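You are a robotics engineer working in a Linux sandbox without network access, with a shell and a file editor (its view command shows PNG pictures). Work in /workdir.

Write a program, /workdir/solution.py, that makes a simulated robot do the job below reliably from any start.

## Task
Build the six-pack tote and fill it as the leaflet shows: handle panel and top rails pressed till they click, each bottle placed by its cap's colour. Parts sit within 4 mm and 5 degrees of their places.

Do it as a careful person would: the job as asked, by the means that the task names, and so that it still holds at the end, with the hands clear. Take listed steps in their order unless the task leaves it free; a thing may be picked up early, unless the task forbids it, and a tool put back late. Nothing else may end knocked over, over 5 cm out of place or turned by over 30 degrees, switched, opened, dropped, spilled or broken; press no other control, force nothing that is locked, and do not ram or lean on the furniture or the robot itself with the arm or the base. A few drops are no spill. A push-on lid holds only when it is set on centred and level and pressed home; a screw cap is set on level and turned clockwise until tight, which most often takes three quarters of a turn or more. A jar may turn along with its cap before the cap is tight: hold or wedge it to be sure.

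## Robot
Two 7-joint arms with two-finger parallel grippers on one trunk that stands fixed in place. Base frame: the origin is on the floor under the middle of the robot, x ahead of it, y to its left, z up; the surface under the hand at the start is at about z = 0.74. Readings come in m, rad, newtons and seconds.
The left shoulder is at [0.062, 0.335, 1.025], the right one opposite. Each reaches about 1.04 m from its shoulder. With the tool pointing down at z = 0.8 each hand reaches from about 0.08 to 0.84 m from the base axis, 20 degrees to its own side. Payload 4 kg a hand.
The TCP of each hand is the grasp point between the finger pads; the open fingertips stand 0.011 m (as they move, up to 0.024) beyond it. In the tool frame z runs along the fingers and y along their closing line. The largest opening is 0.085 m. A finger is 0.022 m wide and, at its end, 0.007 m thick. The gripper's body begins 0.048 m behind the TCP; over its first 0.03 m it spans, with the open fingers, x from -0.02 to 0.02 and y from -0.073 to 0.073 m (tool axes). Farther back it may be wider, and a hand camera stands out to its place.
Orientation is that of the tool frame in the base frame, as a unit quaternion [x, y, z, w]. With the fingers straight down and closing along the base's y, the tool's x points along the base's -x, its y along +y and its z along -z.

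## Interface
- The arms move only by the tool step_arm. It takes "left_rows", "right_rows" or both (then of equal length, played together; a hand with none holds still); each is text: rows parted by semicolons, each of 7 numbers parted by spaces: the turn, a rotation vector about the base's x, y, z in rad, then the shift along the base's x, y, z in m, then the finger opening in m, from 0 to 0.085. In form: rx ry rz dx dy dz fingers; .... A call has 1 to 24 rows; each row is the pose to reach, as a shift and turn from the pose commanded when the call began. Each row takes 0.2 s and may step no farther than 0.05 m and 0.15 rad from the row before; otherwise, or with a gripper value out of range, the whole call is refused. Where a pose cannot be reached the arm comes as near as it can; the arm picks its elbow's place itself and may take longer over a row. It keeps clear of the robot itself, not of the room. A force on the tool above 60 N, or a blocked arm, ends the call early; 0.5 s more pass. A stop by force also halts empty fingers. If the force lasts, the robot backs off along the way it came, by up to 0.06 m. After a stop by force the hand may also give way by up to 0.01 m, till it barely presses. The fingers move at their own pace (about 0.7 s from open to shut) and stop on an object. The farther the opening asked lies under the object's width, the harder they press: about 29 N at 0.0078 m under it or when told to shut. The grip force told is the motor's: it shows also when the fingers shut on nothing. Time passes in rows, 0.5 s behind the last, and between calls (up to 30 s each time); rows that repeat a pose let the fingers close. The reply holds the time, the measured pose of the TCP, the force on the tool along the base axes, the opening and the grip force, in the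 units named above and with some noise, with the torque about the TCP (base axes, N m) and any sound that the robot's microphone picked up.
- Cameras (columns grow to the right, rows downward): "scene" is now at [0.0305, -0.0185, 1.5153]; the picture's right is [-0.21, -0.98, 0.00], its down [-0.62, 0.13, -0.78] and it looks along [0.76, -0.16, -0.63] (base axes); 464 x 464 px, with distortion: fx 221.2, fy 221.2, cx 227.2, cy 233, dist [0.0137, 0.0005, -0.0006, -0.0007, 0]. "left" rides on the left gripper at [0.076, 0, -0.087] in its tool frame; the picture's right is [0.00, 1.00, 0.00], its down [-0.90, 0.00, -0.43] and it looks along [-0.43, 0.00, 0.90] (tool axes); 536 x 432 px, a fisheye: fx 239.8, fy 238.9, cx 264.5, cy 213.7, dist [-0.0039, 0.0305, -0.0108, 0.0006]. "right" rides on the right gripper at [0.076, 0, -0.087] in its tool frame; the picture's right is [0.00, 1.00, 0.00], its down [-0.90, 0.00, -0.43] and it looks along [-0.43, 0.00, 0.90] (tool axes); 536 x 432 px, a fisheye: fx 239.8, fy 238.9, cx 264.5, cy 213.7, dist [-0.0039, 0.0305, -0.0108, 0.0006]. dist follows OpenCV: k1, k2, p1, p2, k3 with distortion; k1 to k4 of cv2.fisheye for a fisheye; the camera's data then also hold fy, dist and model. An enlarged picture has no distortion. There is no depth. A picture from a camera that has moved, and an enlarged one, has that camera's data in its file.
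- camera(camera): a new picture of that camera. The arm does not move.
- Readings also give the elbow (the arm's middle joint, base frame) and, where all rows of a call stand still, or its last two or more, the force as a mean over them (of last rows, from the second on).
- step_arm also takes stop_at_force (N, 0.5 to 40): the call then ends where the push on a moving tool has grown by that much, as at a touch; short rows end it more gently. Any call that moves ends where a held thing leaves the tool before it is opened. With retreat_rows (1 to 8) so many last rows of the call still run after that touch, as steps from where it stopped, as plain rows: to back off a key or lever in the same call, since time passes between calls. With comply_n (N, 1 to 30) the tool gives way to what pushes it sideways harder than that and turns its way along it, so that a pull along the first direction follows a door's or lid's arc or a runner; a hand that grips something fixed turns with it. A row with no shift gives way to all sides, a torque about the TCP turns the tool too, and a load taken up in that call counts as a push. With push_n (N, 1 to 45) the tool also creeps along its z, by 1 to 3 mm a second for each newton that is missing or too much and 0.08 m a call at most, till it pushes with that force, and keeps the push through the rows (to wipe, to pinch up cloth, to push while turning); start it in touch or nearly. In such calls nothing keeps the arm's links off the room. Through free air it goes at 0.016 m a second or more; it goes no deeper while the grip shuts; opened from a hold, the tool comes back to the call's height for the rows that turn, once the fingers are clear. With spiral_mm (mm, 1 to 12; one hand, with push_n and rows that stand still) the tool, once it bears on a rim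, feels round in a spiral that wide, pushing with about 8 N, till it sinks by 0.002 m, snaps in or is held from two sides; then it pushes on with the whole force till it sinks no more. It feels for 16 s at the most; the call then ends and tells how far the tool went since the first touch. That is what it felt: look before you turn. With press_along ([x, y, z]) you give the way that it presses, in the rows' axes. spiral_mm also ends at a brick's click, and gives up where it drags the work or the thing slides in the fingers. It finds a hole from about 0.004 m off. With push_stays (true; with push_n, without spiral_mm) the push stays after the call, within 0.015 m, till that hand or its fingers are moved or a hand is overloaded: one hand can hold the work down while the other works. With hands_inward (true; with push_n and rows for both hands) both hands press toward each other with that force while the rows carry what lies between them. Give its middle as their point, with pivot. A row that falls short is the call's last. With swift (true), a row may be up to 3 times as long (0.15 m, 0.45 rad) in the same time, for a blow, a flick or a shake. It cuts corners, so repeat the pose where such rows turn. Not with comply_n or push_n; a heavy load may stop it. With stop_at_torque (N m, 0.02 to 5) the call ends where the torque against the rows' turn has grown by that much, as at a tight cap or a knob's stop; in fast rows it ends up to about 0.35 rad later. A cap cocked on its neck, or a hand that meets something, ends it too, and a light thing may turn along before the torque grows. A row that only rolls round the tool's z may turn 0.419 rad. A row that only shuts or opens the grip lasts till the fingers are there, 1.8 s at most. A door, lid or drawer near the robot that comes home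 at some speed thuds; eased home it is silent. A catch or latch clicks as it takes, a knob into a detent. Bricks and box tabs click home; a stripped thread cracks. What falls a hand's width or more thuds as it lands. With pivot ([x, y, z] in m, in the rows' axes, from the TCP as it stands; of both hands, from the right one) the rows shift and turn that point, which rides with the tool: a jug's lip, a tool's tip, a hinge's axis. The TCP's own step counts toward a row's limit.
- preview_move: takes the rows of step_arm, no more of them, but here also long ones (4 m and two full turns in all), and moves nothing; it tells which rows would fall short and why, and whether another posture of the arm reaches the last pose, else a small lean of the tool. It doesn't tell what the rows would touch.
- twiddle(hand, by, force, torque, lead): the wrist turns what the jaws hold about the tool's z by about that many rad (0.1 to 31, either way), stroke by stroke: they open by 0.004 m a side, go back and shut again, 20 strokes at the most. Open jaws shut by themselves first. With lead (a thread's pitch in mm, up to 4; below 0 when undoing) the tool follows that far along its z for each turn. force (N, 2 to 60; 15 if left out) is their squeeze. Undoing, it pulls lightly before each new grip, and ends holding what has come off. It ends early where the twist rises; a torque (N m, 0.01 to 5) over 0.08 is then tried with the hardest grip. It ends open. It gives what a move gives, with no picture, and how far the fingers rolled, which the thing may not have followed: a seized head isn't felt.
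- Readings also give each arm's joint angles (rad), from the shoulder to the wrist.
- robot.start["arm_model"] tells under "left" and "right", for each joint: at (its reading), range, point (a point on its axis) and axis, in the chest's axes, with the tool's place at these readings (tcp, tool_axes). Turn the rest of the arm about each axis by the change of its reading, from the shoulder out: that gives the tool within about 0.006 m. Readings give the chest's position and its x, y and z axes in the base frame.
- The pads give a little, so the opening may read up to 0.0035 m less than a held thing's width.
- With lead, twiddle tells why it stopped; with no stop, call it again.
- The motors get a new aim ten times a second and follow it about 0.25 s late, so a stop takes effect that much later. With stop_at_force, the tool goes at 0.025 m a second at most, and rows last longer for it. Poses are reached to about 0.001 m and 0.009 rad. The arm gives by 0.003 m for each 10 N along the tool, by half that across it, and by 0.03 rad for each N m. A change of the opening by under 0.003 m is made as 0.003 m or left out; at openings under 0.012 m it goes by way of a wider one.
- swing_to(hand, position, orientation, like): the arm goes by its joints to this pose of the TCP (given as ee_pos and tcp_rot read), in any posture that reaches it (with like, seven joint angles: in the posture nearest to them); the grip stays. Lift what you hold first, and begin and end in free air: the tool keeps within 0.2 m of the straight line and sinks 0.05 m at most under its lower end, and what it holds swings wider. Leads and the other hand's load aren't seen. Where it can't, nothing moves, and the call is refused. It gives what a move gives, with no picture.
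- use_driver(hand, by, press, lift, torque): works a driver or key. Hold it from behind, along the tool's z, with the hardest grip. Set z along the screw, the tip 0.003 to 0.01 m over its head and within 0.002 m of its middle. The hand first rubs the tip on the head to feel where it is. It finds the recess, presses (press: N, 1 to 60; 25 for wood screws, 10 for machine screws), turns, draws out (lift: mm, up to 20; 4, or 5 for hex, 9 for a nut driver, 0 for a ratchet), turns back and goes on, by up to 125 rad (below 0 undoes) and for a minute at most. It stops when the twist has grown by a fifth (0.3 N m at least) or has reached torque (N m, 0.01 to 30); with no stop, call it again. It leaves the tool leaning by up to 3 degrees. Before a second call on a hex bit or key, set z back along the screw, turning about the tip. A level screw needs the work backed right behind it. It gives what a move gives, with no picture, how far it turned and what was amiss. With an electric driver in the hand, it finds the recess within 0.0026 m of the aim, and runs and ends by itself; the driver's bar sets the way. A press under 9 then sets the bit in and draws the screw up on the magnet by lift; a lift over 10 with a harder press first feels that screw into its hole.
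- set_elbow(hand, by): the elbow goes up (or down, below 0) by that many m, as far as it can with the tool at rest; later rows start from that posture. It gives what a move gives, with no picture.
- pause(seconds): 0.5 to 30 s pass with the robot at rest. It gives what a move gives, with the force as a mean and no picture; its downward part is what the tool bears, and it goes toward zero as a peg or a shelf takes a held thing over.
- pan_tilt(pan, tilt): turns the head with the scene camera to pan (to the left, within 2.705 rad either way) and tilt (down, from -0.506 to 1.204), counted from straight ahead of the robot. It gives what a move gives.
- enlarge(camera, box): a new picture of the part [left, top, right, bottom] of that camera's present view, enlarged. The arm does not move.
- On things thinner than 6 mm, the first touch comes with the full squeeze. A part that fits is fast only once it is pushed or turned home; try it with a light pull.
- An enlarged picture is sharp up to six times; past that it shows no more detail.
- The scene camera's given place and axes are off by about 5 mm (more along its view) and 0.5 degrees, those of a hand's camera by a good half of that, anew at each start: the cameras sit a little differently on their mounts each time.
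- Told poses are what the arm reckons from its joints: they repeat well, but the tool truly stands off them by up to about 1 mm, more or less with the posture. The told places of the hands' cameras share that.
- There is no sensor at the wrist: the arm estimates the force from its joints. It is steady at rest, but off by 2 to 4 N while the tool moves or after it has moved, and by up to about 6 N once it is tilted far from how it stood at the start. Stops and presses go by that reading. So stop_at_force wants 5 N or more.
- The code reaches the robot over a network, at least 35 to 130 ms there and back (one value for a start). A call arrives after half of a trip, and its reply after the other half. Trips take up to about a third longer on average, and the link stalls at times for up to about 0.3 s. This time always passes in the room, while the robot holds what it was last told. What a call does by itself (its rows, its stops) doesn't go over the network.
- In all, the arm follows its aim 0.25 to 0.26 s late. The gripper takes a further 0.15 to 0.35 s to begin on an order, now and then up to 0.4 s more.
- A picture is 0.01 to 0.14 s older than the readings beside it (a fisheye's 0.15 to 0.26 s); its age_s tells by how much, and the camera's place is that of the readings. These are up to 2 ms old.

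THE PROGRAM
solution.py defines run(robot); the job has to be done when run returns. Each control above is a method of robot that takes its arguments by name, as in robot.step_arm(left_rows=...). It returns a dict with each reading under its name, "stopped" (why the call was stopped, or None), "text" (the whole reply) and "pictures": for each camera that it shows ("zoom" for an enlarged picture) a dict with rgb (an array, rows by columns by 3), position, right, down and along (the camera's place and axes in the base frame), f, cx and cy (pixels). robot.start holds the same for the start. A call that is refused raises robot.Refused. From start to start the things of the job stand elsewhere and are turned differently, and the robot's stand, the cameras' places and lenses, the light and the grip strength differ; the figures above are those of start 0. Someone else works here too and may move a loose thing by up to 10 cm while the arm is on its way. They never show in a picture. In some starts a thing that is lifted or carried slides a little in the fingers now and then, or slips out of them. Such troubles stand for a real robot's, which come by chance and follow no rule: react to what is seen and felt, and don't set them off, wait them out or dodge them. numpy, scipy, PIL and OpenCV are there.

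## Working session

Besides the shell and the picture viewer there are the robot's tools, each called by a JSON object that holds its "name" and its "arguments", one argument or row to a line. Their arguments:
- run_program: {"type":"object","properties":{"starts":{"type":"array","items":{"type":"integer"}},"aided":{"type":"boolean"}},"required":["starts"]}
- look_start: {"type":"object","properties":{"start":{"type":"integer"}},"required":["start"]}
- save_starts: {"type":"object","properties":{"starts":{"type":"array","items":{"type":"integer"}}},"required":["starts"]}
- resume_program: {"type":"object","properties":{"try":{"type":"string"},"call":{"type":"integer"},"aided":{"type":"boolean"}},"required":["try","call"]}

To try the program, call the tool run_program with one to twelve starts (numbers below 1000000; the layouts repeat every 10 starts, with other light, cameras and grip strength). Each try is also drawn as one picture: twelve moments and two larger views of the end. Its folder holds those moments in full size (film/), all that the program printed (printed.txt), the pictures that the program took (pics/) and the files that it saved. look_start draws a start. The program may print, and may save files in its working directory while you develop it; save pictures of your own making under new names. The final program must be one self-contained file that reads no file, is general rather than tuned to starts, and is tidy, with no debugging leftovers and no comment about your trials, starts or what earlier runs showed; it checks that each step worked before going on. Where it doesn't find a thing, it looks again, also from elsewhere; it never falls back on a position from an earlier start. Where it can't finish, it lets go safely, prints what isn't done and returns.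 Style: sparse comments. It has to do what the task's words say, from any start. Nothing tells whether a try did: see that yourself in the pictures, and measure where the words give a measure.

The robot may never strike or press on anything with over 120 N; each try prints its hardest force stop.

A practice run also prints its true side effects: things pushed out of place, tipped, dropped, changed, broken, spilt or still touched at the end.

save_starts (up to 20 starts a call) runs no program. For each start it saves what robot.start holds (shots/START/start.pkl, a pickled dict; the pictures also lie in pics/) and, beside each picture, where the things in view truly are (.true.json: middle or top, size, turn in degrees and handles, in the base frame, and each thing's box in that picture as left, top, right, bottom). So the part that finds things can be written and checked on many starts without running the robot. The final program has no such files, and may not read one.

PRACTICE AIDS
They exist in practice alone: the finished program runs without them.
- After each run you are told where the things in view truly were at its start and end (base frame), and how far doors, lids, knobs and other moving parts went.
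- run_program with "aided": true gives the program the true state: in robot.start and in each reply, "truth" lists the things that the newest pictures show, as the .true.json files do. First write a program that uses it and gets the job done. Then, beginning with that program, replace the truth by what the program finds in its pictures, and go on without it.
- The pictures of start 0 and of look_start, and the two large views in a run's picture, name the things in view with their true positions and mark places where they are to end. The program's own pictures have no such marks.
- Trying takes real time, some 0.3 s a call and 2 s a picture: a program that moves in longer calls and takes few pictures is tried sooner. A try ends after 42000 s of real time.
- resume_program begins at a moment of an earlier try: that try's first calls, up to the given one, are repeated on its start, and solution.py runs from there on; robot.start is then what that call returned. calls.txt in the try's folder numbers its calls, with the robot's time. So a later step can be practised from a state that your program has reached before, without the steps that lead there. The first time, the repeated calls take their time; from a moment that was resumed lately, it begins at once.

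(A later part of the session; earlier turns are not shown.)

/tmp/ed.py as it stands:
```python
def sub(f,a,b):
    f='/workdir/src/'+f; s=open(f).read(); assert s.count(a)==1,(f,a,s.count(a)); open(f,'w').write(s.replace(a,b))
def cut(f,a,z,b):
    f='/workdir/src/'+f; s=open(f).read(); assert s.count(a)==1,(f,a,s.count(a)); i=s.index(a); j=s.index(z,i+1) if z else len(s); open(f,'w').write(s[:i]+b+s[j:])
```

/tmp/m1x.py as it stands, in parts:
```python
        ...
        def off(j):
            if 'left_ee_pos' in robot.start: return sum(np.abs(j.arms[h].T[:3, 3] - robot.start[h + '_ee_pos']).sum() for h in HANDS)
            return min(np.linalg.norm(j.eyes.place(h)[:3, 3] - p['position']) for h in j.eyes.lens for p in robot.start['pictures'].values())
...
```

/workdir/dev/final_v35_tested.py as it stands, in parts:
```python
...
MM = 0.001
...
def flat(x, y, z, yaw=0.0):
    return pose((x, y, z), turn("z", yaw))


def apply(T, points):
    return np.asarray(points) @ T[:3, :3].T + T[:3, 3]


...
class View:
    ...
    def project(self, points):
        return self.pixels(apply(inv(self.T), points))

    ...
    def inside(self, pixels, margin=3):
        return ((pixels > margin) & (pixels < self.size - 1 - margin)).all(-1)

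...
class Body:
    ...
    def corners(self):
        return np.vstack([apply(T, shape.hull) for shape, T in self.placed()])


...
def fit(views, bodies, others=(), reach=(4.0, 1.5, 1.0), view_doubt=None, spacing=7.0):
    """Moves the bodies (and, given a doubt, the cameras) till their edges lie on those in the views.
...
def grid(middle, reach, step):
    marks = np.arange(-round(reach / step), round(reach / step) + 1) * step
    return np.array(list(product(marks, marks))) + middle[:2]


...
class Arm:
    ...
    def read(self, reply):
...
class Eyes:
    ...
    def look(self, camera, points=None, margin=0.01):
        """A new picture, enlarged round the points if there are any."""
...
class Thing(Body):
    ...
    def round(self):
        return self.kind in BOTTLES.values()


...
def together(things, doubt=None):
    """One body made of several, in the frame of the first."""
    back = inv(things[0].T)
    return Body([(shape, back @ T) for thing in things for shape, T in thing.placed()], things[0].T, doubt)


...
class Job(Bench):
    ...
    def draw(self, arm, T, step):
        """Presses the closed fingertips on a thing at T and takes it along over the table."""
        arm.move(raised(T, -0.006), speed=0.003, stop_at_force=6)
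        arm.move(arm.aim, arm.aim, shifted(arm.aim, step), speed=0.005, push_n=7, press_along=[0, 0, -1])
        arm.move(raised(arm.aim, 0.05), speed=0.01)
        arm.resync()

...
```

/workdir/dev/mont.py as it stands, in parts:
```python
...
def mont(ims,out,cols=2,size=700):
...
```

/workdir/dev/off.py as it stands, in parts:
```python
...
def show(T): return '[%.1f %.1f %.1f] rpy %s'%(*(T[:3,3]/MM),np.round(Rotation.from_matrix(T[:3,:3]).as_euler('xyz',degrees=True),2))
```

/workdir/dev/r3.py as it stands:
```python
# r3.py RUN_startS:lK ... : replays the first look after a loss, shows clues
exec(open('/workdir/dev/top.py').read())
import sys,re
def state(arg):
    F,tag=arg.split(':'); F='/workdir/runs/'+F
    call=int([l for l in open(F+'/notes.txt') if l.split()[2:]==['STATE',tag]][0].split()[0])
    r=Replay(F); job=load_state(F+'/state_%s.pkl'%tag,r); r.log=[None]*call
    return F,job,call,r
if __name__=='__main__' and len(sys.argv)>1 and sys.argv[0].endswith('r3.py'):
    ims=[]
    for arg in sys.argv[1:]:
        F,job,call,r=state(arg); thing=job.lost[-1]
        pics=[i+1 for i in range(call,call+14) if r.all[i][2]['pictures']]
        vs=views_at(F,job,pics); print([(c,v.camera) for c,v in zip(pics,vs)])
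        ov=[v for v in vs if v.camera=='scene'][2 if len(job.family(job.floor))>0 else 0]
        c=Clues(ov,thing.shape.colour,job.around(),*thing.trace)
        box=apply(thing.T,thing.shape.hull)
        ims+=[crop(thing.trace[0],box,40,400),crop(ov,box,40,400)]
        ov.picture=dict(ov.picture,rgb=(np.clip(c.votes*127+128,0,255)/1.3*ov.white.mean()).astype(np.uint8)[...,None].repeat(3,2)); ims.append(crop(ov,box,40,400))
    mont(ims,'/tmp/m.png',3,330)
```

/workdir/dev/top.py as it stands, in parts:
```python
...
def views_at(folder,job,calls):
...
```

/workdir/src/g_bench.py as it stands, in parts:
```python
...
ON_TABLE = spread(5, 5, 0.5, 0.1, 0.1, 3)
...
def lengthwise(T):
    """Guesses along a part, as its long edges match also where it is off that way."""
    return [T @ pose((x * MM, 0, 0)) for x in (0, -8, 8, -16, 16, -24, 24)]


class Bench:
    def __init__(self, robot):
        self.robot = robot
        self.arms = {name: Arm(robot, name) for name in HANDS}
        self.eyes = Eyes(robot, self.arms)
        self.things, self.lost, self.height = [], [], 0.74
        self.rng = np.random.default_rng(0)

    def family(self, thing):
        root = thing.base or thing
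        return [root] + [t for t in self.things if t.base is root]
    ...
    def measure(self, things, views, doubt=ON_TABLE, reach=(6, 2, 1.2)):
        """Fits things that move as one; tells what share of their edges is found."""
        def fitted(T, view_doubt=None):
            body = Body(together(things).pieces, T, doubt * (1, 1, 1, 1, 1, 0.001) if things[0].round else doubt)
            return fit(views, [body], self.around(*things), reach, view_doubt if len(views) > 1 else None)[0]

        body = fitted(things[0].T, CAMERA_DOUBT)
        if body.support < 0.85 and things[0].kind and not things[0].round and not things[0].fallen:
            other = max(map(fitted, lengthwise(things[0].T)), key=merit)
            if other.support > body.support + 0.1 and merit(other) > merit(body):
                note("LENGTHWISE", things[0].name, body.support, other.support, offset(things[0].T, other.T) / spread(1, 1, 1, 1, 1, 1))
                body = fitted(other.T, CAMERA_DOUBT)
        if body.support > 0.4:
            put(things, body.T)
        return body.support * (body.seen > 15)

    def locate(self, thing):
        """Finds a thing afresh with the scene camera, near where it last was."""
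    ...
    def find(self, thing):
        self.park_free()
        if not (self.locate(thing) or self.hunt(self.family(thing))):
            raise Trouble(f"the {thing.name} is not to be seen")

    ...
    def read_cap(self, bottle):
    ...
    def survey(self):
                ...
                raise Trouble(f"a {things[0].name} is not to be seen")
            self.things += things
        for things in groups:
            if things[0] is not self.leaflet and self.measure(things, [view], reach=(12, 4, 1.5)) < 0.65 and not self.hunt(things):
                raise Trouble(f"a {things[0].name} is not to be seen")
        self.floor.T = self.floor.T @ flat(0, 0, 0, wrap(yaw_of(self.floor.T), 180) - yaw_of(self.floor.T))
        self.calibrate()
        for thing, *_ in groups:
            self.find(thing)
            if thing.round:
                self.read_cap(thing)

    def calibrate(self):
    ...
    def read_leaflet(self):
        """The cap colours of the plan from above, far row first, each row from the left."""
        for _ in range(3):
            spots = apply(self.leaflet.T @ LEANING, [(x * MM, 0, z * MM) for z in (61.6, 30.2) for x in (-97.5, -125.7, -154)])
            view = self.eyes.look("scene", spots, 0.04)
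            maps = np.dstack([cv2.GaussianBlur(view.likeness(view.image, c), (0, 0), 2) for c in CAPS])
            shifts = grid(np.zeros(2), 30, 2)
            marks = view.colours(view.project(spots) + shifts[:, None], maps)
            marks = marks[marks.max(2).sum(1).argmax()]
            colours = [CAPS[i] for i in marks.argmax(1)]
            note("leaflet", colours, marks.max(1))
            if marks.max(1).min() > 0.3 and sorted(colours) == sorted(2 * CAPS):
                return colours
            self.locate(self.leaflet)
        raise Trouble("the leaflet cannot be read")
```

{"name": "run_program", "arguments": {
  "starts": [200,101,102,103,104,105,106,107]
}}

```text
start 200: the program ran to its end; ended at 290 s after 191 calls; force stops 0; side effects: none; picture: runs/057_start200/film.png
truly, at the start (base frame, m): tote floor middle [0.705, -0.185, 0.748], turned -93.0 degrees; end panel middle [0.626, 0.095, 0.806], turned -79.0 degrees; cross divider middle [0.641, 0.02, 0.787], turned 11.0 degrees; end panel middle [0.618, 0.132, 0.806], turned -79.0 degrees; cross divider middle [0.633, 0.057, 0.787], turned 11.0 degrees; plain slat middle [0.75, -0.377, 0.762], turned 5.0 degrees; plain slat middle [0.753, -0.411, 0.762], turned 5.0 degrees; name slat middle [0.756, -0.445, 0.762], turned 5.0 degrees; name slat middle [0.759, -0.479, 0.762], turned 5.0 degrees; plain slat middle [0.762, -0.513, 0.762], turned 5.0 degrees; plain slat middle [0.765, -0.547, 0.762], turned 5.0 degrees; yellow-capped bottle middle [0.605, 0.323, 0.853], turned -170.0 degrees; red-capped bottle middle [0.695, 0.334, 0.853], turned -82.0 degrees; blue-capped bottle middle [0.883, 0.147, 0.853], turned 87.0 degrees; yellow-capped bottle middle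 [0.715, -0.686, 0.853], turned -84.0 degrees; red-capped bottle middle [0.828, -0.679, 0.853], turned 117.0 degrees
truly, at the end (base frame, m): tote floor middle [0.612, -0.155, 0.748], turned -93.0 degrees; end panel middle [0.617, -0.047, 0.804], turned 87.0 degrees; cross divider middle [0.641, 0.02, 0.787], turned 11.0 degrees; end panel middle [0.618, 0.132, 0.806], turned -79.0 degrees; cross divider middle [0.633, 0.057, 0.787], turned 11.0 degrees; plain slat middle [0.75, -0.377, 0.762], turned 5.0 degrees; plain slat middle [0.753, -0.411, 0.762], turned 5.0 degrees; name slat middle [0.756, -0.445, 0.762], turned 5.0 degrees; name slat middle [0.759, -0.479, 0.762], turned 5.0 degrees; plain slat middle [0.762, -0.513, 0.762], turned 5.0 degrees; plain slat middle [0.765, -0.547, 0.762], turned 5.0 degrees; yellow-capped bottle middle [0.605, 0.323, 0.853], turned -170.0 degrees; red-capped bottle middle [0.695, 0.334, 0.853], turned -82.0 degrees; blue-capped bottle middle [0.883, 0.147, 0.853], turned 87.0 degrees; yellow-capped bottle middle [0.715, -0.686, 0.853], turned -84.0 degrees; red-capped bottle middle [0.828, -0.679, 0.853], turned 117.0 degrees

start 101: the program ran to its end; ended at 335 s after 219 calls; force stops 0; side effects: none; picture: runs/057_start101/film.png
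truly, at the start (base frame, m): tote floor middle [0.719, -0.164, 0.748], turned -85.0 degrees; end panel middle [0.69, 0.112, 0.806], turned -78.0 degrees; cross divider middle [0.705, 0.038, 0.787], turned 12.0 degrees; end panel middle [0.682, 0.149, 0.806], turned -78.0 degrees; cross divider middle [0.697, 0.075, 0.787], turned 12.0 degrees; plain slat middle [0.622, -0.354, 0.762], turned 20.0 degrees; plain slat middle [0.634, -0.386, 0.762], turned 20.0 degrees; name slat middle [0.646, -0.418, 0.762], turned 20.0 degrees; name slat middle [0.657, -0.45, 0.762], turned 20.0 degrees; plain slat middle [0.669, -0.482, 0.762], turned 20.0 degrees; plain slat middle [0.681, -0.514, 0.762], turned 20.0 degrees; yellow-capped bottle middle [0.569, 0.32, 0.853], turned -101.0 degrees; red-capped bottle middle [0.689, 0.312, 0.853], turned -66.0 degrees; blue-capped bottle middle [0.895, 0.358, 0.853], turned 170.0 degrees; yellow-capped bottle middle [0.664, -0.604, 0.853], turned 84.0 degrees; red-capped bottle middle [0.862, -0.667, 0.853], turned 110.0 degrees
truly, at the end (base frame, m): tote floor middle [0.624, -0.151, 0.748], turned -85.0 degrees; end panel middle [0.614, -0.044, 0.804], turned 95.0 degrees; cross divider middle [0.705, 0.038, 0.787], turned 12.0 degrees; end panel middle [0.682, 0.149, 0.806], turned -78.0 degrees; cross divider middle [0.697, 0.075, 0.787], turned 12.0 degrees; plain slat middle [0.622, -0.354, 0.762], turned 20.0 degrees; plain slat middle [0.634, -0.386, 0.762], turned 20.0 degrees; name slat middle [0.646, -0.418, 0.762], turned 20.0 degrees; name slat middle [0.657, -0.45, 0.762], turned 20.0 degrees; plain slat middle [0.669, -0.482, 0.762], turned 20.0 degrees; plain slat middle [0.681, -0.514, 0.762], turned 20.0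 degrees; yellow-capped bottle middle [0.569, 0.32, 0.853], turned -101.0 degrees; red-capped bottle middle [0.689, 0.312, 0.853], turned -66.0 degrees; blue-capped bottle middle [0.895, 0.358, 0.853], turned 170.0 degrees; yellow-capped bottle middle [0.664, -0.604, 0.853], turned 84.0 degrees; red-capped bottle middle [0.862, -0.667, 0.853], turned 110.0 degrees

start 102: the program ran to its end; ended at 340 s after 216 calls; force stops 0; side effects: none; picture: runs/057_start102/film.png
truly, at the start (base frame, m): tote floor middle [0.709, -0.131, 0.748], turned -96.0 degrees; end panel middle [0.661, 0.136, 0.806], turned -91.0 degrees; cross divider middle [0.659, 0.06, 0.787], turned -1.0 degrees; end panel middle [0.662, 0.174, 0.806], turned -91.0 degrees; cross divider middle [0.66, 0.098, 0.787], turned -1.0 degrees; plain slat middle [0.664, -0.353, 0.762], turned 27.0 degrees; plain slat middle [0.679, -0.383, 0.762], turned 27.0 degrees; name slat middle [0.695, -0.414, 0.762], turned 27.0 degrees; name slat middle [0.71, -0.444, 0.762], turned 27.0 degrees; plain slat middle [0.725, -0.474, 0.762], turned 27.0 degrees; plain slat middle [0.741, -0.505, 0.762], turned 27.0 degrees; yellow-capped bottle middle [0.6, 0.298, 0.853], turned -28.0 degrees; red-capped bottle middle [0.761, 0.382, 0.853], turned -63.0 degrees; blue-capped bottle middle [0.921, 0.286, 0.853], turned -67.0 degrees; yellow-capped bottle middle [0.74, -0.607, 0.853], turned 91.0 degrees; red-capped bottle middle [0.942, -0.589, 0.853], turned 135.0 degrees
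truly, at the end (base frame, m): tote floor middle [0.623, -0.123, 0.748], turned -96.0 degrees; end panel middle [0.634, -0.015, 0.804], turned 84.0 degrees; cross divider middle [0.659, 0.06, 0.787], turned -1.0 degrees; end panel middle [0.662, 0.174, 0.806], turned -91.0 degrees; cross divider middle [0.66, 0.098, 0.787], turned -1.0 degrees; plain slat middle [0.664, -0.353, 0.762], turned 27.0 degrees; plain slat middle [0.679, -0.383, 0.762], turned 27.0 degrees; name slat middle [0.695, -0.414, 0.762], turned 27.0 degrees; name slat middle [0.71, -0.444, 0.762], turned 27.0 degrees; plain slat middle [0.725, -0.474, 0.762], turned 27.0 degrees; plain slat middle [0.741, -0.505, 0.762], turned 27.0 degrees; yellow-capped bottle middle [0.6, 0.298, 0.853], turned -28.0 degrees; red-capped bottle middle [0.761, 0.382, 0.853], turned -63.0 degrees; blue-capped bottle middle [0.921, 0.286, 0.853], turned -67.0 degrees; yellow-capped bottle middle [0.74, -0.607, 0.853], turned 91.0 degrees; red-capped bottle middle [0.942, -0.589, 0.853], turned 135.0 degrees

start 103: the program ran to its end; ended at 354 s after 222 calls; force stops 0; side effects: none; picture: runs/057_start103/film.png
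truly, at the start (base frame, m): tote floor middle [0.72, -0.15, 0.748], turned -90.0 degrees; end panel middle [0.656, 0.132, 0.806], turned -102.0 degrees; cross divider middle [0.641, 0.058, 0.787], turned -12.0 degrees; end panel middle [0.664, 0.17, 0.806], turned -102.0 degrees; cross divider middle [0.648, 0.095, 0.787], turned -12.0 degrees; plain slat middle [0.736, -0.332, 0.762], turned 17.0 degrees; plain slat middle [0.747, -0.365, 0.762], turned 17.0 degrees; name slat middle [0.757, -0.397, 0.762], turned 17.0 degrees; name slat middle [0.767, -0.429, 0.762], turned 17.0 degrees; plain slat middle [0.777, -0.462, 0.762], turned 17.0 degrees; plain slat middle [0.787, -0.494, 0.762], turned 17.0 degrees; yellow-capped bottle middle [0.615, 0.392, 0.853], turned -91.0 degrees; red-capped bottle middle [0.695, 0.297, 0.853], turned -102.0 degrees; blue-capped bottle middle [0.864, 0.395, 0.853], turned 6.0 degrees; yellow-capped bottle middle [0.663, -0.592, 0.853], turned 15.0 degrees; red-capped bottle middle [0.862, -0.641, 0.853], turned -166.0 degrees
truly, at the end (base frame, m): tote floor middle [0.631, -0.135, 0.748], turned -89.0 degrees; end panel middle [0.63, -0.027, 0.804], turned 90.0 degrees; cross divider middle [0.64, 0.057, 0.787], turned -12.0 degrees; end panel middle [0.663, 0.169, 0.806], turned -102.0 degrees; cross divider middle [0.648, 0.095, 0.787], turned -12.0 degrees; plain slat middle [0.736, -0.332, 0.762], turned 17.0 degrees; plain slat middle [0.747, -0.365, 0.762], turned 17.0 degrees; name slat middle [0.757, -0.397, 0.762], turned 17.0 degrees; name slat middle [0.767, -0.429, 0.762], turned 17.0 degrees; plain slat middle [0.777, -0.462, 0.762], turned 17.0 degrees; plain slat middle [0.787, -0.494, 0.762], turned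 17.0 degrees; yellow-capped bottle middle [0.615, 0.392, 0.853], turned -91.0 degrees; red-capped bottle middle [0.695, 0.297, 0.853], turned -102.0 degrees; blue-capped bottle middle [0.864, 0.395, 0.853], turned 6.0 degrees; yellow-capped bottle middle [0.663, -0.592, 0.853], turned 15.0 degrees; red-capped bottle middle [0.862, -0.641, 0.853], turned -166.0 degrees

start 104: the program ran to its end; ended at 337 s after 205 calls; force stops 0; side effects: none; picture: runs/057_start104/film.png
truly, at the start (base frame, m): tote floor middle [0.74, -0.194, 0.748], turned -94.0 degrees; end panel middle [0.619, 0.063, 0.806], turned -92.0 degrees; cross divider middle [0.617, -0.013, 0.787], turned -2.0 degrees; end panel middle [0.62, 0.101, 0.806], turned -92.0 degrees; cross divider middle [0.618, 0.025, 0.787], turned -2.0 degrees; plain slat middle [0.692, -0.356, 0.762], turned 2.0 degrees; plain slat middle [0.693, -0.39, 0.762], turned 2.0 degrees; name slat middle [0.694, -0.424, 0.762], turned 2.0 degrees; name slat middle [0.695, -0.458, 0.762], turned 2.0 degrees; plain slat middle [0.696, -0.492, 0.762], turned 2.0 degrees; plain slat middle [0.697, -0.526, 0.762], turned 2.0 degrees; yellow-capped bottle middle [0.595, 0.276, 0.853], turned -117.0 degrees; red-capped bottle middle [0.689, 0.307, 0.853], turned -100.0 degrees; blue-capped bottle middle [0.804, 0.237, 0.853], turned 63.0 degrees; yellow-capped bottle middle [0.621, -0.591, 0.853], turned -89.0 degrees; red-capped bottle middle [0.904, -0.666, 0.853], turned 40.0 degrees
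truly, at the end (base frame, m): tote floor middle [0.594, -0.178, 0.748], turned -96.0 degrees; end panel middle [0.606, -0.07, 0.804], turned 84.0 degrees; cross divider middle [0.617, -0.013, 0.787], turned -2.0 degrees; end panel middle [0.62, 0.101, 0.806], turned -92.0 degrees; cross divider middle [0.618, 0.025, 0.787], turned -2.0 degrees; plain slat middle [0.692, -0.356, 0.762], turned 2.0 degrees; plain slat middle [0.693, -0.39, 0.762], turned 2.0 degrees; name slat middle [0.694, -0.424, 0.762], turned 2.0 degrees; name slat middle [0.695, -0.458, 0.762], turned 2.0 degrees; plain slat middle [0.696, -0.492, 0.762], turned 2.0 degrees; plain slat middle [0.697, -0.526, 0.762], turned 2.0 degrees; yellow-capped bottle middle [0.595, 0.276, 0.853], turned -117.0 degrees; red-capped bottle middle [0.689, 0.307, 0.853], turned -100.0 degrees; blue-capped bottle middle [0.804, 0.237, 0.853], turned 63.0 degrees; yellow-capped bottle middle [0.621, -0.591, 0.853], turned -89.0 degrees; red-capped bottle middle [0.904, -0.666, 0.853], turned 40.0 degrees

start 105: the program ran to its end; ended at 299 s after 200 calls; force stops 0; side effects: none; picture: runs/057_start105/film.png
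truly, at the start (base frame, m): tote floor middle [0.712, -0.169, 0.748], turned -91.0 degrees; end panel middle [0.714, 0.12, 0.806], turned -87.0 degrees; cross divider middle [0.718, 0.045, 0.787], turned 3.0 degrees; end panel middle [0.711, 0.158, 0.806], turned -87.0 degrees; cross divider middle [0.716, 0.083, 0.787], turned 3.0 degrees; plain slat middle [0.668, -0.367, 0.762], turned 16.0 degrees; plain slat middle [0.677, -0.399, 0.762], turned 16.0 degrees; name slat middle [0.686, -0.432, 0.762], turned 16.0 degrees; name slat middle [0.695, -0.465, 0.762], turned 16.0 degrees; plain slat middle [0.704, -0.498, 0.762], turned 16.0 degrees; plain slat middle [0.714, -0.53, 0.762], turned 16.0 degrees; yellow-capped bottle middle [0.568, 0.308, 0.853], turned 148.0 degrees; red-capped bottle middle [0.752, 0.312, 0.853], turned 154.0 degrees; blue-capped bottle middle [0.902, 0.304, 0.853], turned -15.0 degrees; yellow-capped bottle middle [0.707, -0.638, 0.853], turned -70.0 degrees; red-capped bottle middle [0.89, -0.6, 0.853], turned -133.0 degrees
truly, at the end (base frame, m): tote floor middle [0.619, -0.136, 0.748], turned -91.0 degrees; end panel middle [0.621, -0.028, 0.804], turned 89.0 degrees; cross divider middle [0.718, 0.045, 0.787], turned 3.0 degrees; end panel middle [0.711, 0.158, 0.806], turned -87.0 degrees; cross divider middle [0.716, 0.083, 0.787], turned 3.0 degrees; plain slat middle [0.668, -0.367, 0.762], turned 16.0 degrees; plain slat middle [0.677, -0.399, 0.762], turned 16.0 degrees; name slat middle [0.686, -0.432, 0.762], turned 16.0 degrees; name slat middle [0.695, -0.465, 0.762], turned 16.0 degrees; plain slat middle [0.704, -0.498, 0.762], turned 16.0 degrees; plain slat middle [0.714, -0.53, 0.762], turned 16.0 degrees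; yellow-capped bottle middle [0.568, 0.308, 0.853], turned 148.0 degrees; red-capped bottle middle [0.752, 0.312, 0.853], turned 154.0 degrees; blue-capped bottle middle [0.902, 0.304, 0.853], turned -15.0 degrees; yellow-capped bottle middle [0.707, -0.638, 0.853], turned -70.0 degrees; red-capped bottle middle [0.89, -0.6, 0.853], turned -133.0 degrees

start 106: the program ran to its end; ended at 315 s after 187 calls; force stops 0; side effects: none; picture: runs/057_start106/film.png
truly, at the start (base frame, m): tote floor middle [0.733, -0.151, 0.748], turned -90.0 degrees; end panel middle [0.72, 0.088, 0.806], turned -93.0 degrees; cross divider middle [0.716, 0.012, 0.787], turned -3.0 degrees; end panel middle [0.722, 0.126, 0.806], turned -93.0 degrees; cross divider middle [0.718, 0.05, 0.787], turned -3.0 degrees; plain slat middle [0.723, -0.31, 0.762], turned 1.0 degrees; plain slat middle [0.723, -0.344, 0.762], turned 1.0 degrees; name slat middle [0.724, -0.378, 0.762], turned 1.0 degrees; name slat middle [0.724, -0.412, 0.762], turned 1.0 degrees; plain slat middle [0.725, -0.446, 0.762], turned 1.0 degrees; plain slat middle [0.725, -0.48, 0.762], turned 1.0 degrees; yellow-capped bottle middle [0.602, 0.361, 0.853], turned -152.0 degrees; red-capped bottle middle [0.713, 0.269, 0.853], turned 153.0 degrees; blue-capped bottle middle [0.949, 0.232, 0.853], turned -177.0 degrees; yellow-capped bottle middle [0.685, -0.607, 0.853], turned -58.0 degrees; red-capped bottle middle [0.89, -0.555, 0.853], turned 22.0 degrees
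truly, at the end (base frame, m): tote floor middle [0.608, -0.151, 0.748], turned -90.0 degrees; end panel middle [0.609, -0.043, 0.804], turned 90.0 degrees; cross divider middle [0.716, 0.012, 0.787], turned -3.0 degrees; end panel middle [0.722, 0.126, 0.806], turned -93.0 degrees; cross divider middle [0.718, 0.05, 0.787], turned -3.0 degrees; plain slat middle [0.723, -0.31, 0.762], turned 1.0 degrees; plain slat middle [0.723, -0.344, 0.762], turned 1.0 degrees; name slat middle [0.724, -0.378, 0.762], turned 1.0 degrees; name slat middle [0.724, -0.412, 0.762], turned 1.0 degrees; plain slat middle [0.725, -0.446, 0.762], turned 1.0 degrees; plain slat middle [0.725, -0.48, 0.762], turned 1.0 degrees; yellow-capped bottle middle [0.602, 0.361, 0.853], turned -152.0 degrees; red-capped bottle middle [0.713, 0.269, 0.853], turned 153.0 degrees; blue-capped bottle middle [0.949, 0.232, 0.853], turned -177.0 degrees; yellow-capped bottle middle [0.685, -0.607, 0.853], turned -58.0 degrees; red-capped bottle middle [0.89, -0.555, 0.853], turned 22.0 degrees

start 107: the program ran to its end; ended at 313 s after 185 calls; force stops 0; side effects: none; picture: runs/057_start107/film.png
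truly, at the start (base frame, m): tote floor middle [0.747, -0.148, 0.748], turned -95.0 degrees; end panel middle [0.674, 0.111, 0.806], turned -75.0 degrees; cross divider middle [0.693, 0.038, 0.787], turned 15.0 degrees; end panel middle [0.664, 0.148, 0.806], turned -75.0 degrees; cross divider middle [0.683, 0.074, 0.787], turned 15.0 degrees; plain slat middle [0.794, -0.349, 0.762], turned -21.0 degrees; plain slat middle [0.782, -0.381, 0.762], turned -21.0 degrees; name slat middle [0.77, -0.413, 0.762], turned -21.0 degrees; name slat middle [0.758, -0.444, 0.762], turned -21.0 degrees; plain slat middle [0.746, -0.476, 0.762], turned -21.0 degrees; plain slat middle [0.734, -0.508, 0.762], turned -21.0 degrees; yellow-capped bottle middle [0.614, 0.317, 0.853], turned 98.0 degrees; red-capped bottle middle [0.7, 0.289, 0.853], turned -102.0 degrees; blue-capped bottle middle [0.909, 0.249, 0.853], turned -120.0 degrees; yellow-capped bottle middle [0.708, -0.612, 0.853], turned -80.0 degrees; red-capped bottle middle [0.939, -0.549, 0.853], turned -44.0 degrees
truly, at the end (base frame, m): tote floor middle [0.615, -0.136, 0.748], turned -96.0 degrees; end panel middle [0.627, -0.028, 0.804], turned 84.0 degrees; cross divider middle [0.693, 0.038, 0.787], turned 14.0 degrees; end panel middle [0.664, 0.148, 0.806], turned -76.0 degrees; cross divider middle [0.683, 0.075, 0.787], turned 14.0 degrees; plain slat middle [0.794, -0.349, 0.762], turned -21.0 degrees; plain slat middle [0.782, -0.381, 0.762], turned -21.0 degrees; name slat middle [0.77, -0.413, 0.762], turned -21.0 degrees; name slat middle [0.758, -0.444, 0.762], turned -21.0 degrees; plain slat middle [0.746, -0.476, 0.762], turned -21.0 degrees; plain slat middle [0.734, -0.508, 0.762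], turned -21.0 degrees; yellow-capped bottle middle [0.614, 0.317, 0.853], turned 98.0 degrees; red-capped bottle middle [0.7, 0.289, 0.853], turned -102.0 degrees; blue-capped bottle middle [0.909, 0.249, 0.853], turned -120.0 degrees; yellow-capped bottle middle [0.708, -0.612, 0.853], turned -80.0 degrees; red-capped bottle middle [0.939, -0.549, 0.853], turned -44.0 degrees
```

```bash
cd /workdir; python3 dev/final.py; for s in 200 101 102 103 104 105 106 107; do echo == $s; grep -E "ERR|AGAIN|hunted|located|calibrated|MOVED|CAP|leaflet" runs/057_start$s/notes.txt | cut -c1-230; grep sighting runs/057_start$s/notes.txt | sed 's/.*sighting \([a-z]*\) \[(\([0-9.]*\), [0-9]*), (\([0-9.]*\).*/\1:\2,\3/' | tr '\n' ' '; echo; done
```

```text
2898 lines, longest 156
== 200
   0    0 ERR [-0.27  0.49 -8.06 -0.2   0.63  0.31] [-0.16 -0.77  0.89  0.98  0.49  0.42] [ 0.75 -0.96 -1.75  0.34 -0.31  0.42]
  37   96 calibrated [703.8 -184.2 755.9|0.00 0.00 -3.20] [-3.48  3.29  9.54 -0.83 -0.22 -0.35] [ 0.43  4.36  0.66 -0.12  0.37 -0.14] [ 0.85  4.16 -4.24 -1.1  -0.63  0.27]
  70   96 leaflet ['yellow', 'red', 'blue', 'yellow', 'red', 'blue'] [1.   0.99 0.87 0.99 0.99 0.85]
  72   96 MOVED leaflet False 0.72 [883.9 -211.0 740.0|0.00 0.00 0.00] [1029.2 -156.8 740.4|0.06 -0.08 -0.07]
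scene:1.0,1.0 left:1.0,1.0 left:0.99,0.99 left:1.0,1.0 right:0.99,0.99 right:1.0,1.0 right:1.0,1.0 
== 101
   0    0 ERR [  2.06   2.04 -16.18   0.07  -0.95  -0.1 ] [-0.51  2.23 -4.9   0.19  0.35 -0.26] [ 2.33 -1.62  4.58 -0.35 -0.18  0.12]
  36   92 calibrated [718.7 -164.0 755.3|0.00 0.00 4.90] [ 1.55 -0.27 10.74 -0.21  1.26 -0.38] [-2.37  3.64 -7.72  0.02 -0.02 -0.06] [ 2.06 -0.19  0.38 -0.2  -0.42 -0.07]
  59   92 leaflet ['yellow', 'red', 'blue', 'yellow', 'red', 'blue'] [0.99 0.93 0.6  0.99 0.95 0.64]
  61   92 MOVED leaflet False 0.71 [866.0 -108.0 740.0|0.00 0.00 0.00] [981.4 -70.5 740.0|0.00 -0.06 -10.31]
scene:1.0,1.0 left:0.97,0.97 left:1.0,1.0 left:0.57,1.0 right:1.0,1.0 right:1.0,1.0 right:1.0,1.0 
== 102
   0    0 ERR [ 3.92 15.31  3.33 -0.27  0.18  1.19] [-0.11  1.42  3.8   0.31  0.1   0.45] [-0.   -3.1   4.95  0.    0.2   0.41]
  14   46 hunted panel rack left [663.4 137.3 738.7|0.12 -0.06 -1.76]
  29   67 hunted red-capped bottle right [945.6 -593.0 738.9|-0.14 -0.10 0.00]
  49   93 hunted blue-capped bottle right [926.2 280.8 739.1|0.01 0.01 -0.00]
  79  155 calibrated [709.7 -130.8 755.2|0.00 0.00 -5.73] [ -5.3  -10.99  -8.48   0.9    0.03  -0.93] [ 0.27  2.95 -4.38 -0.02 -0.17 -0.05] [ -0.53  -1.65 -10.42  -0.08   0.    -0.12]
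  87  155 located leaflet 0.59 [986.0 -68.5 738.7|-0.02 0.02 6.56]
 107  155 located blue-capped bottle 0.43 [894.2 275.1 739.1|-0.01 -0.01 0.62]
 109  155 hunted blue-capped bottle scene [571.0 -600.6 739.0|0.06 -0.14 0.62]
 115  155 leaflet ['yellow', 'red', 'blue', 'yellow', 'red', 'blue'] [0.99 0.98 0.77 0.99 0.98 0.77]
scene:1.0,1.0 left:0.6,0.99 left:0.55,1.0 left:0.61,1.0 right:0.55,1.0 right:0.56,1.0 right:0.55,1.0 
== 103
   0    0 ERR [-2.93 -1.64  7.33 -0.67 -0.19 -0.47] [ 5.17 -0.93 -2.48  0.44 -0.5   0.04] [-3.97  2.93  1.94  0.72 -0.69  0.52]
  37   95 calibrated [719.5 -150.8 755.6|0.00 0.00 -0.25] [ 0.68 -2.88 -7.45  1.03  0.36  0.78] [ 4.96  0.99 -0.75 -0.57  0.5  -0.27] [-2.63  4.04  6.77 -0.64  0.43 -0.04]
  43   95 located leaflet 0.61 [977.2 -77.6 740.4|0.07 -0.06 -9.11]
  72   95 leaflet ['yellow', 'red', 'blue', 'yellow', 'red', 'blue'] [0.98 0.96 0.73 0.99 0.98 0.85]
 115  172 MOVED top rail False 0.00 [867.2 -99.5 739.6|0.00 0.01 -67.81] [805.6 -171.0 739.5|0.00 0.01 -68.24]
scene:1.0,1.0 left:0.59,1.0 left:1.0,1.0 left:0.59,1.0 right:0.59,0.91 right:0.99,0.99 right:0.6,1.0 
== 104
   0    0 ERR [ 1.46 -0.14 10.19 -1.37  0.28  1.08] [-0.39  3.16  1.02 -0.41 -0.15  0.42] [-4.58  3.35 -6.98  0.31  0.03 -0.06]
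  35   97 calibrated [741.0 -193.6 756.1|0.00 0.00 -4.66] [ -2.76  -3.73 -11.7    1.28  -0.2   -0.78] [ 1.93 -1.2   5.4  -0.22  0.04  0.06] [ 2.65 -0.37 -3.62  0.19  0.06 -0.1 ]
  43   97 located leaflet 0.59 [1003.7 -63.2 739.9|-0.03 0.01 1.09]
  72   97 leaflet ['yellow', 'red', 'blue', 'yellow', 'red', 'blue'] [0.98 0.98 0.79 0.99 0.98 0.85]
scene:0.99,1.0 left:0.56,1.0 left:0.54,1.0 left:0.54,1.0 right:0.5,1.0 right:0.57,1.0 right:0.55,1.0 
== 105
   0    0 ERR [  9.61  -4.77 -22.01  -0.07  -0.44   0.53] [ 0.79 -3.78 -4.39  0.    0.29  0.46] [ 0.29 -0.24 -2.66  0.29 -0.03  0.29]
  36   94 calibrated [711.7 -169.2 755.9|0.00 0.00 -0.80] [-7.27  3.4  23.6   0.07  0.09 -0.03] [-2.4   4.93  3.83 -0.3  -0.07 -0.44] [ 0.09  5.09  6.02  0.02 -0.37 -0.3 ]
  69   94 leaflet ['yellow', 'red', 'blue', 'yellow', 'red', 'blue'] [1.   0.99 0.86 1.   0.98 0.79]
  71   94 MOVED leaflet False 0.63 [860.0 -150.0 740.0|0.00 0.00 0.00] [1009.7 -117.9 740.6|0.04 -0.06 -3.46]
scene:1.0,1.0 left:0.98,0.98 left:1.0,1.0 left:1.0,1.0 right:1.0,1.0 right:1.0,1.0 right:1.0,1.0 
== 106
   0    0 ERR [ 0.19 -6.4   9.99 -0.21  1.47  0.44] [-1.97  4.86  2.95  0.3   0.12 -0.23] [-2.36  1.35 -3.94 -0.35 -0.14  0.23]
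  32   92 calibrated [733.7 -150.3 755.7|0.00 0.00 -0.20] [ 0.42  2.85 -8.92  0.34 -1.03 -0.54] [ 3.85  0.9   5.21  0.18  0.27 -0.18] [ 1.38 -1.52 -5.15  0.08  0.17  0.1 ]
  38   92 located leaflet 0.59 [965.7 -31.1 740.0|0.00 -0.03 -1.42]
  53   92 leaflet ['yellow', 'red', 'blue', 'yellow', 'red', 'blue'] [1.   0.99 0.88 1.   0.99 0.8 ]
  57   92 located leaflet 0.59 [965.7 -31.1 740.2|0.01 -0.06 -1.47]
  57   92 MOVED leaflet False 0.70 [845.2 -166.2 740.0|0.00 0.00 0.00] [965.7 -31.1 740.2|0.01 -0.06 -1.47]
  61   92 located leaflet 0.60 [972.5 -32.1 741.2|0.00 -0.12 -0.75]
  61   92 MOVED leaflet False 0.68 [965.7 -31.1 740.2|0.01 -0.06 -1.47] [972.5 -32.1 741.2|0.00 -0.12 -0.75]
scene:1.0,1.0 left:1.0,1.0 left:1.0,1.0 left:1.0,1.0 right:0.99,0.99 right:1.0,1.0 right:1.0,1.0 
== 107
   0    0 ERR [ 4.04 -8.29 -1.37  1.79  0.87  0.44] [-2.42  2.97 -2.71 -0.35  0.08  0.81] [-0.38  7.98 -0.76  0.11 -0.15  0.25]
  33   95 calibrated [748.4 -147.7 756.7|0.00 0.00 -5.47] [ -7.45   7.87 -11.41  -1.34  -0.59  -0.13] [ 1.23 -9.35 -1.68  0.09  0.08  0.08] [ 2.04 -2.76 -2.15  0.79  0.18 -0.52]
  64   95 leaflet ['yellow', 'red', 'blue', 'yellow', 'red', 'blue'] [0.99 0.98 0.85 0.99 0.99 0.87]
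  66   95 MOVED leaflet False 0.67 [914.0 -186.0 740.0|0.00 0.00 0.00] [1025.8 -167.0 740.8|0.10 -0.04 0.87]
scene:1.0,1.0 left:0.48,0.99 left:0.44,1.0 left:0.38,1.0 right:0.26,0.99 right:0.56,1.0 right:0.44,1.0 
```

```bash
cd /workdir; cat > /tmp/t102.py <<'E'
exec(open('/workdir/dev/r3.py').read().split("if __name__")[0])
F,job,call,r=state('057_start102:0')
for t in job.things:
    if not t.base: print(t.name,show(t.T))
E
python3 /tmp/t102.py; sed -n 1,30p runs/057_start102/notes.txt | cut -c1-160; grep -n "LEAFLET" -A1 src/b_shapes.py src/f_plan.py | cut -c1-200; cat runs/0[45]*/notes.txt | grep "located leaflet" | awk '{print $5}' | sort | uniq -c | tr '\n' ' '
```

```text
panel rack [662.7 135.6 738.8] rpy [ 0.21 -0.05 -1.59]
slat rack [700.8 -428.4 737.6] rpy [  -0.24   -0.05 -153.73]
floor [624.2 -122.9 754.1] rpy [ 0.07 -0.   -6.14]
leaflet [986.0 -68.5 738.7] rpy [-0.02  0.02  6.56]
yellow-capped bottle [602.9 298.7 739.1] rpy [ 0.09 -0.    0.62]
red-capped bottle [938.6 -588.0 738.8] rpy [ 0.09 -0.11  0.62]
blue-capped bottle [925.3 285.8 739.1] rpy [0.09 0.01 0.62]
yellow-capped bottle [736.8 -605.0 738.9] rpy [ 0.09 -0.14  0.62]
red-capped bottle [765.4 382.7 739.1] rpy [0.09 0.03 0.62]
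blue-capped bottle [571.0 -600.6 739.0] rpy [ 0.06 -0.14  0.62]
top rail [519.8 -359.3 739.4] rpy [ 0.   -0.01 95.08]
top rail [811.5 -100.8 739.3] rpy [-0.   -0.01 52.5 ]
   0    0 ERR [ 3.92 15.31  3.33 -0.27  0.18  1.19] [-0.11  1.42  3.8   0.31  0.1   0.45] [-0.   -3.1   4.95  0.    0.2   0.41]
  14   46 hunted panel rack left [663.4 137.3 738.7|0.12 -0.06 -1.76]
  29   67 hunted red-capped bottle right [945.6 -593.0 738.9|-0.14 -0.10 0.00]
  49   93 hunted blue-capped bottle right [926.2 280.8 739.1|0.01 0.01 -0.00]
  50   93 sighting scene [(1.0, 222), (1.0, 223)] [695.6 -131.9 729.9|1.04 0.74 -6.30]
  53  101 sighting left [(0.6, 215), (0.99, 211)] [711.4 -131.9 745.0|0.06 -0.37 -5.83]
  59  113 sighting left [(0.55, 227), (1.0, 213)] [709.2 -130.1 745.2|-0.17 -0.00 -5.85]
  61  116 sighting left [(0.61, 223), (1.0, 219)] [705.7 -129.8 744.9|-0.05 -0.07 -5.86]
  68  132 sighting right [(0.55, 226), (1.0, 247)] [712.9 -133.2 752.2|-0.05 0.09 -5.84]
  75  145 sighting right [(0.56, 226), (1.0, 220)] [710.2 -127.5 750.7|-0.00 -0.20 -5.83]
  77  149 sighting right [(0.55, 230), (1.0, 227)] [711.7 -131.2 750.1|-0.40 -0.11 -5.68]
  79  155 calibrated [709.7 -130.8 755.2|0.00 0.00 -5.73] [ -5.3  -10.99  -8.48   0.9    0.03  -0.93] [ 0.27  2.95 -4.38 -0.02 -0.17 -0.05] [ -0.53  -1.65 -10.4
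  87  155 located leaflet 0.59 [986.0 -68.5 738.7|-0.02 0.02 6.56]
 107  155 located blue-capped bottle 0.43 [894.2 275.1 739.1|-0.01 -0.01 0.62]
 109  155 hunted blue-capped bottle scene [571.0 -600.6 739.0|0.06 -0.14 0.62]
 115  155 leaflet ['yellow', 'red', 'blue', 'yellow', 'red', 'blue'] [0.99 0.98 0.77 0.99 0.98 0.77]
 116  155 work place [621.5 -123.0 754.8|0.00 0.00 -5.84]
 121  172 approach top rail 0.99 0.99 [0.78 1.42 0.04 0.01 0.01 0.09]
 124  178 took 18.00 35.20 [ 0.26 -0.1   0.62 -0.09  0.38 -0.36]
 140  212 approach floor 1.00 1.00 [-0.23  0.99 -0.11  0.05 -0.02  0.08]
 146  226 pushed floor True [809.2 -140.0 755.8|-179.88 -20.05 -5.80] [621.5 -123.0 754.8|0.00 0.00 -5.84] [624.2 -122.9 754.1|0.07 -0.00 -6.14]
 147  226 work place [616.2 -122.9 754.1|0.00 0.00 -6.14]
 155  240 approach top rail 1.00 1.00 [-0.33  0.81  0.05 -0.   -0.01  0.15]
 158  246 took 18.00 35.20 [-0.2   0.5   0.34 -0.01  0.28 -0.31]
 167  262 STATE 0
 168  262 PLAN end panel left 0.65 [662.6 135.2 850.8|-179.79 -0.05 -1.59] [635.8 -15.7 848.2|179.93 0.00 173.86]
 173  270 approach end panel 0.90 0.93 [-2.08  0.44  0.25  0.13 -0.12 -0.  ]
 176  276 took 12.00 34.60 [ 0.29 -0.78  0.21 -0.45  0.18  0.02]
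 182  294 watch [489.9 29.1 830.6|180.00 -50.00 -20.00]
 189  305 sight 1.00 388 0.93 162 [-0.47 -0.17  0.13 -0.02 -0.    0.08] [-0.58 -0.17 -0.86 -0.41  0.82 -0.04]
src/b_shapes.py:205:LEAFLET = [(bar_shape("paper", 210, 2, 297), LEANING)]
src/b_shapes.py:206:LEAFLET_FOOT = [(bar_shape("paper", 210, 2, 50), LEANING), (Shape("table").block((-35, 0), (-210, 210), (-1, 0)), np.eye(4))]
src/b_shapes.py-207-PANEL_RACK, SLAT_RACK = bar_shape("rack", 80, 95, 18), bar_shape("rack", 60, 100, 16)
      1 0.55      19 0.56       8 0.57       5 0.58       8 0.59       5 0.60       4 0.61       5 0.62       1 0.64       1 0.65       1 0.68       1 0.69       2 0.74       1 0.76 
```

```bash
cd /workdir; grep -n "LEANING" src/b_shapes.py | head -2 | cut -c1-200; cat > /tmp/tl.py <<'E'
exec(open('/workdir/dev/r3.py').read().split("if __name__")[0])
ims=[]
for run,c in (('057_start102',87),('057_start104',43),('057_start106',38),('057_start103',43)):
    F,job,call,r=state(run+':0')
    for a in job.arms.values(): a.load=None
    v=views_at(F,job,[c])[0]
    b=together([job.leaflet],ON_TABLE); fit([v],[b],[],(6,2,1.2)); print(b.support,b.seen,show(b.T))
    ims.append(draw(v,[b],s=1,gain=1))
mont(ims,'/tmp/m.png',2,520)
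E
python3 /tmp/tl.py
```

```text
204:LEANING = pose(R=turn("y", 31) @ turn("z", 90))
205:LEAFLET = [(bar_shape("paper", 210, 2, 297), LEANING)]
0.48552516 158 [979.0 -71.5 738.5] rpy [-0.02  0.02  8.72]
0.70874333 159 [1015.1 -62.0 740.9] rpy [-0.08 -0.05  2.45]
0.3896949 131 [976.5 -29.3 741.0] rpy [-0.01 -0.11 -0.85]
0.5280841 160 [991.6 -81.3 740.2] rpy [  0.04  -0.06 -10.25]
```

View /tmp/m.png

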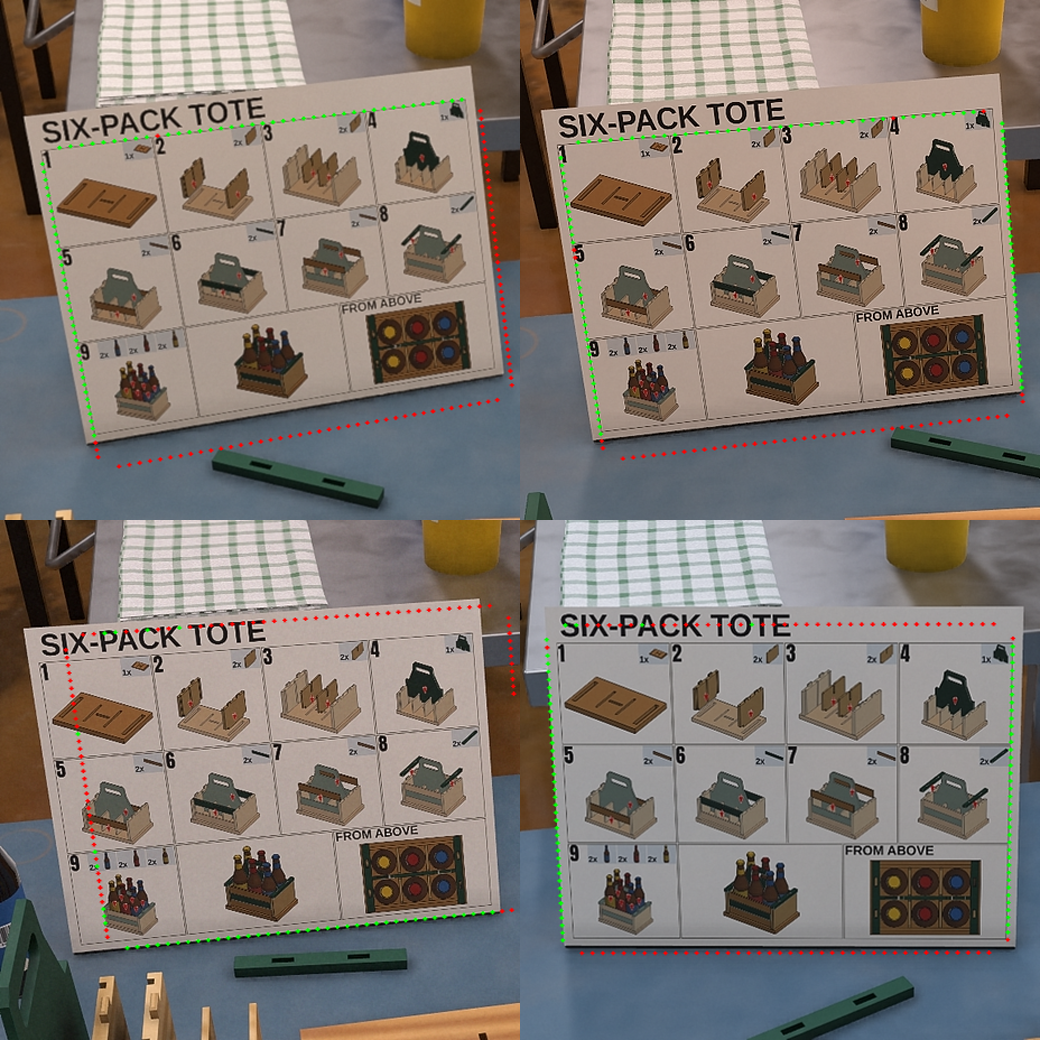

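```bash
cd /workdir; cp -r src /tmp/src_before; python3 - <<'E'
exec(open('/tmp/ed.py').read())
sub('g_bench.py','''        if body.support < 0.85 and things[0].kind and not things[0].round and not things[0].fallen:
            other = max(map(fitted, lengthwise(things[0].T)), key=merit)
''','''        if body.support < 0.85 and (things[0] is self.leaflet or things[0].kind and not things[0].round and not things[0].fallen):
            other = max(map(fitted, (lengthwise if things[0].kind else all_round)(things[0].T)), key=merit)
''')
sub('g_bench.py','''

class Bench:''','''

def all_round(T):
    """Guesses round the leaflet, as its printed lines match also where it is off."""
    return [T @ flat(*step, 0) for step in grid(np.zeros(2), 0.048, 0.016)]


class Bench:''')
sub('g_bench.py','''            self.find(thing)
            if thing.round:
                self.read_cap(thing)
''','''            if thing is not self.leaflet:
                self.find(thing)
            if thing.round:
                self.read_cap(thing)
''')
sub('g_bench.py','''        for _ in range(3):
            spots = apply(self.leaflet.T''','''        for look in (self.locate, self.locate, self.find):
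            look(self.leaflet)
            spots = apply(self.leaflet.T''')
sub('g_bench.py','''                return colours
            self.locate(self.leaflet)
''','''                return colours
''')
E
cat > /tmp/tl.py <<'E'
exec(open('/workdir/dev/r3.py').read().split("if __name__")[0])
ims=[]
note=lambda *a:None
for run in sorted(glob.glob('/workdir/runs/054_start*')):
    run=os.path.basename(run)
    F,job,call,r=state(run+':0')
    cal=int([l for l in open(F+'/notes.txt') if 'calibrated' in l][0].split()[0]); lf=int([l for l in open(F+'/notes.txt') if "leaflet ['" in l][0].split()[0])
    vs=views_at(F,job,list(range(cal+1,lf+1)))
    c=job.leaflet.corners()
    v=max((v for v in vs if v.camera=='scene' and v.inside(v.project(c)).all()),key=lambda v:v.f[0])
    T0=job.leaflet.T.copy(); b=together([job.leaflet],ON_TABLE); fit([v],[b],[],(2,1.2)); out=[round(b.support,2)]
    for d in ((0,0),(30,10),(-30,20),(10,-35)):
        job.leaflet.T=T0@flat(d[0]*MM,d[1]*MM,0,3); t=time.time()
        s=job.measure([job.leaflet],[v],reach=(12,4,1.5)); out.append((round(float(s),2),np.round(job.leaflet.T[:2,3]*1000).tolist()))
    print(run,np.round(T0[:2,3]*1000),out,round(time.time()-t,1))
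    b=together([job.leaflet],ON_TABLE); ims.append(draw(v,[b],s=1,gain=1))
mont(ims,'/tmp/m.png',4,330)
E
python3 /tmp/tl.py
```

```text
054_start190 [1016. -149.] [np.float32(0.57), (0.98, [1030.0, -156.0]), (0.98, [1029.0, -156.0]), (0.98, [1030.0, -156.0]), (0.98, [1030.0, -156.0])] 2.6
054_start191 [983. -71.] [np.float32(0.97), (0.97, [983.0, -71.0]), (0.97, [981.0, -79.0]), (0.98, [982.0, -79.0]), (0.97, [981.0, -79.0])] 2.4
054_start192 [981. -70.] [np.float32(0.69), (0.97, [998.0, -67.0]), (0.97, [998.0, -67.0]), (0.97, [998.0, -67.0]), (0.97, [998.0, -67.0])] 2.6
054_start193 [978. -76.] [np.float32(0.67), (0.94, [995.0, -80.0]), (0.93, [996.0, -72.0]), (0.94, [995.0, -80.0]), (0.93, [997.0, -72.0])] 2.5
054_start194 [998. -59.] [np.float32(0.61), (0.97, [1016.0, -65.0]), (0.97, [1016.0, -57.0]), (0.97, [1016.0, -65.0]), (0.97, [1016.0, -65.0])] 2.6
054_start195 [1009. -119.] [np.float32(0.94), (0.94, [1009.0, -119.0]), (0.97, [1008.0, -127.0]), (0.97, [1008.0, -127.0]), (0.97, [1008.0, -127.0])] 2.5
054_start196 [976. -30.] [np.float32(0.57), (0.96, [989.0, -36.0]), (0.96, [989.0, -27.0]), (0.96, [989.0, -36.0]), (0.96, [989.0, -36.0])] 2.7
054_start197 [1025. -176.] [np.float32(0.98), (0.98, [1024.0, -177.0]), (0.98, [1024.0, -177.0]), (0.98, [1024.0, -177.0]), (0.98, [1024.0, -177.0])] 2.8
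054_start198 [ 959. -113.] [np.float32(0.96), (0.96, [959.0, -113.0]), (0.96, [960.0, -122.0]), (0.96, [959.0, -122.0]), (0.96, [960.0, -122.0])] 2.6
054_start199 [990. -39.] [np.float32(0.58), (0.96, [1003.0, -45.0]), (0.96, [1003.0, -37.0]), (0.96, [1003.0, -45.0]), (0.96, [1003.0, -45.0])] 2.9
```

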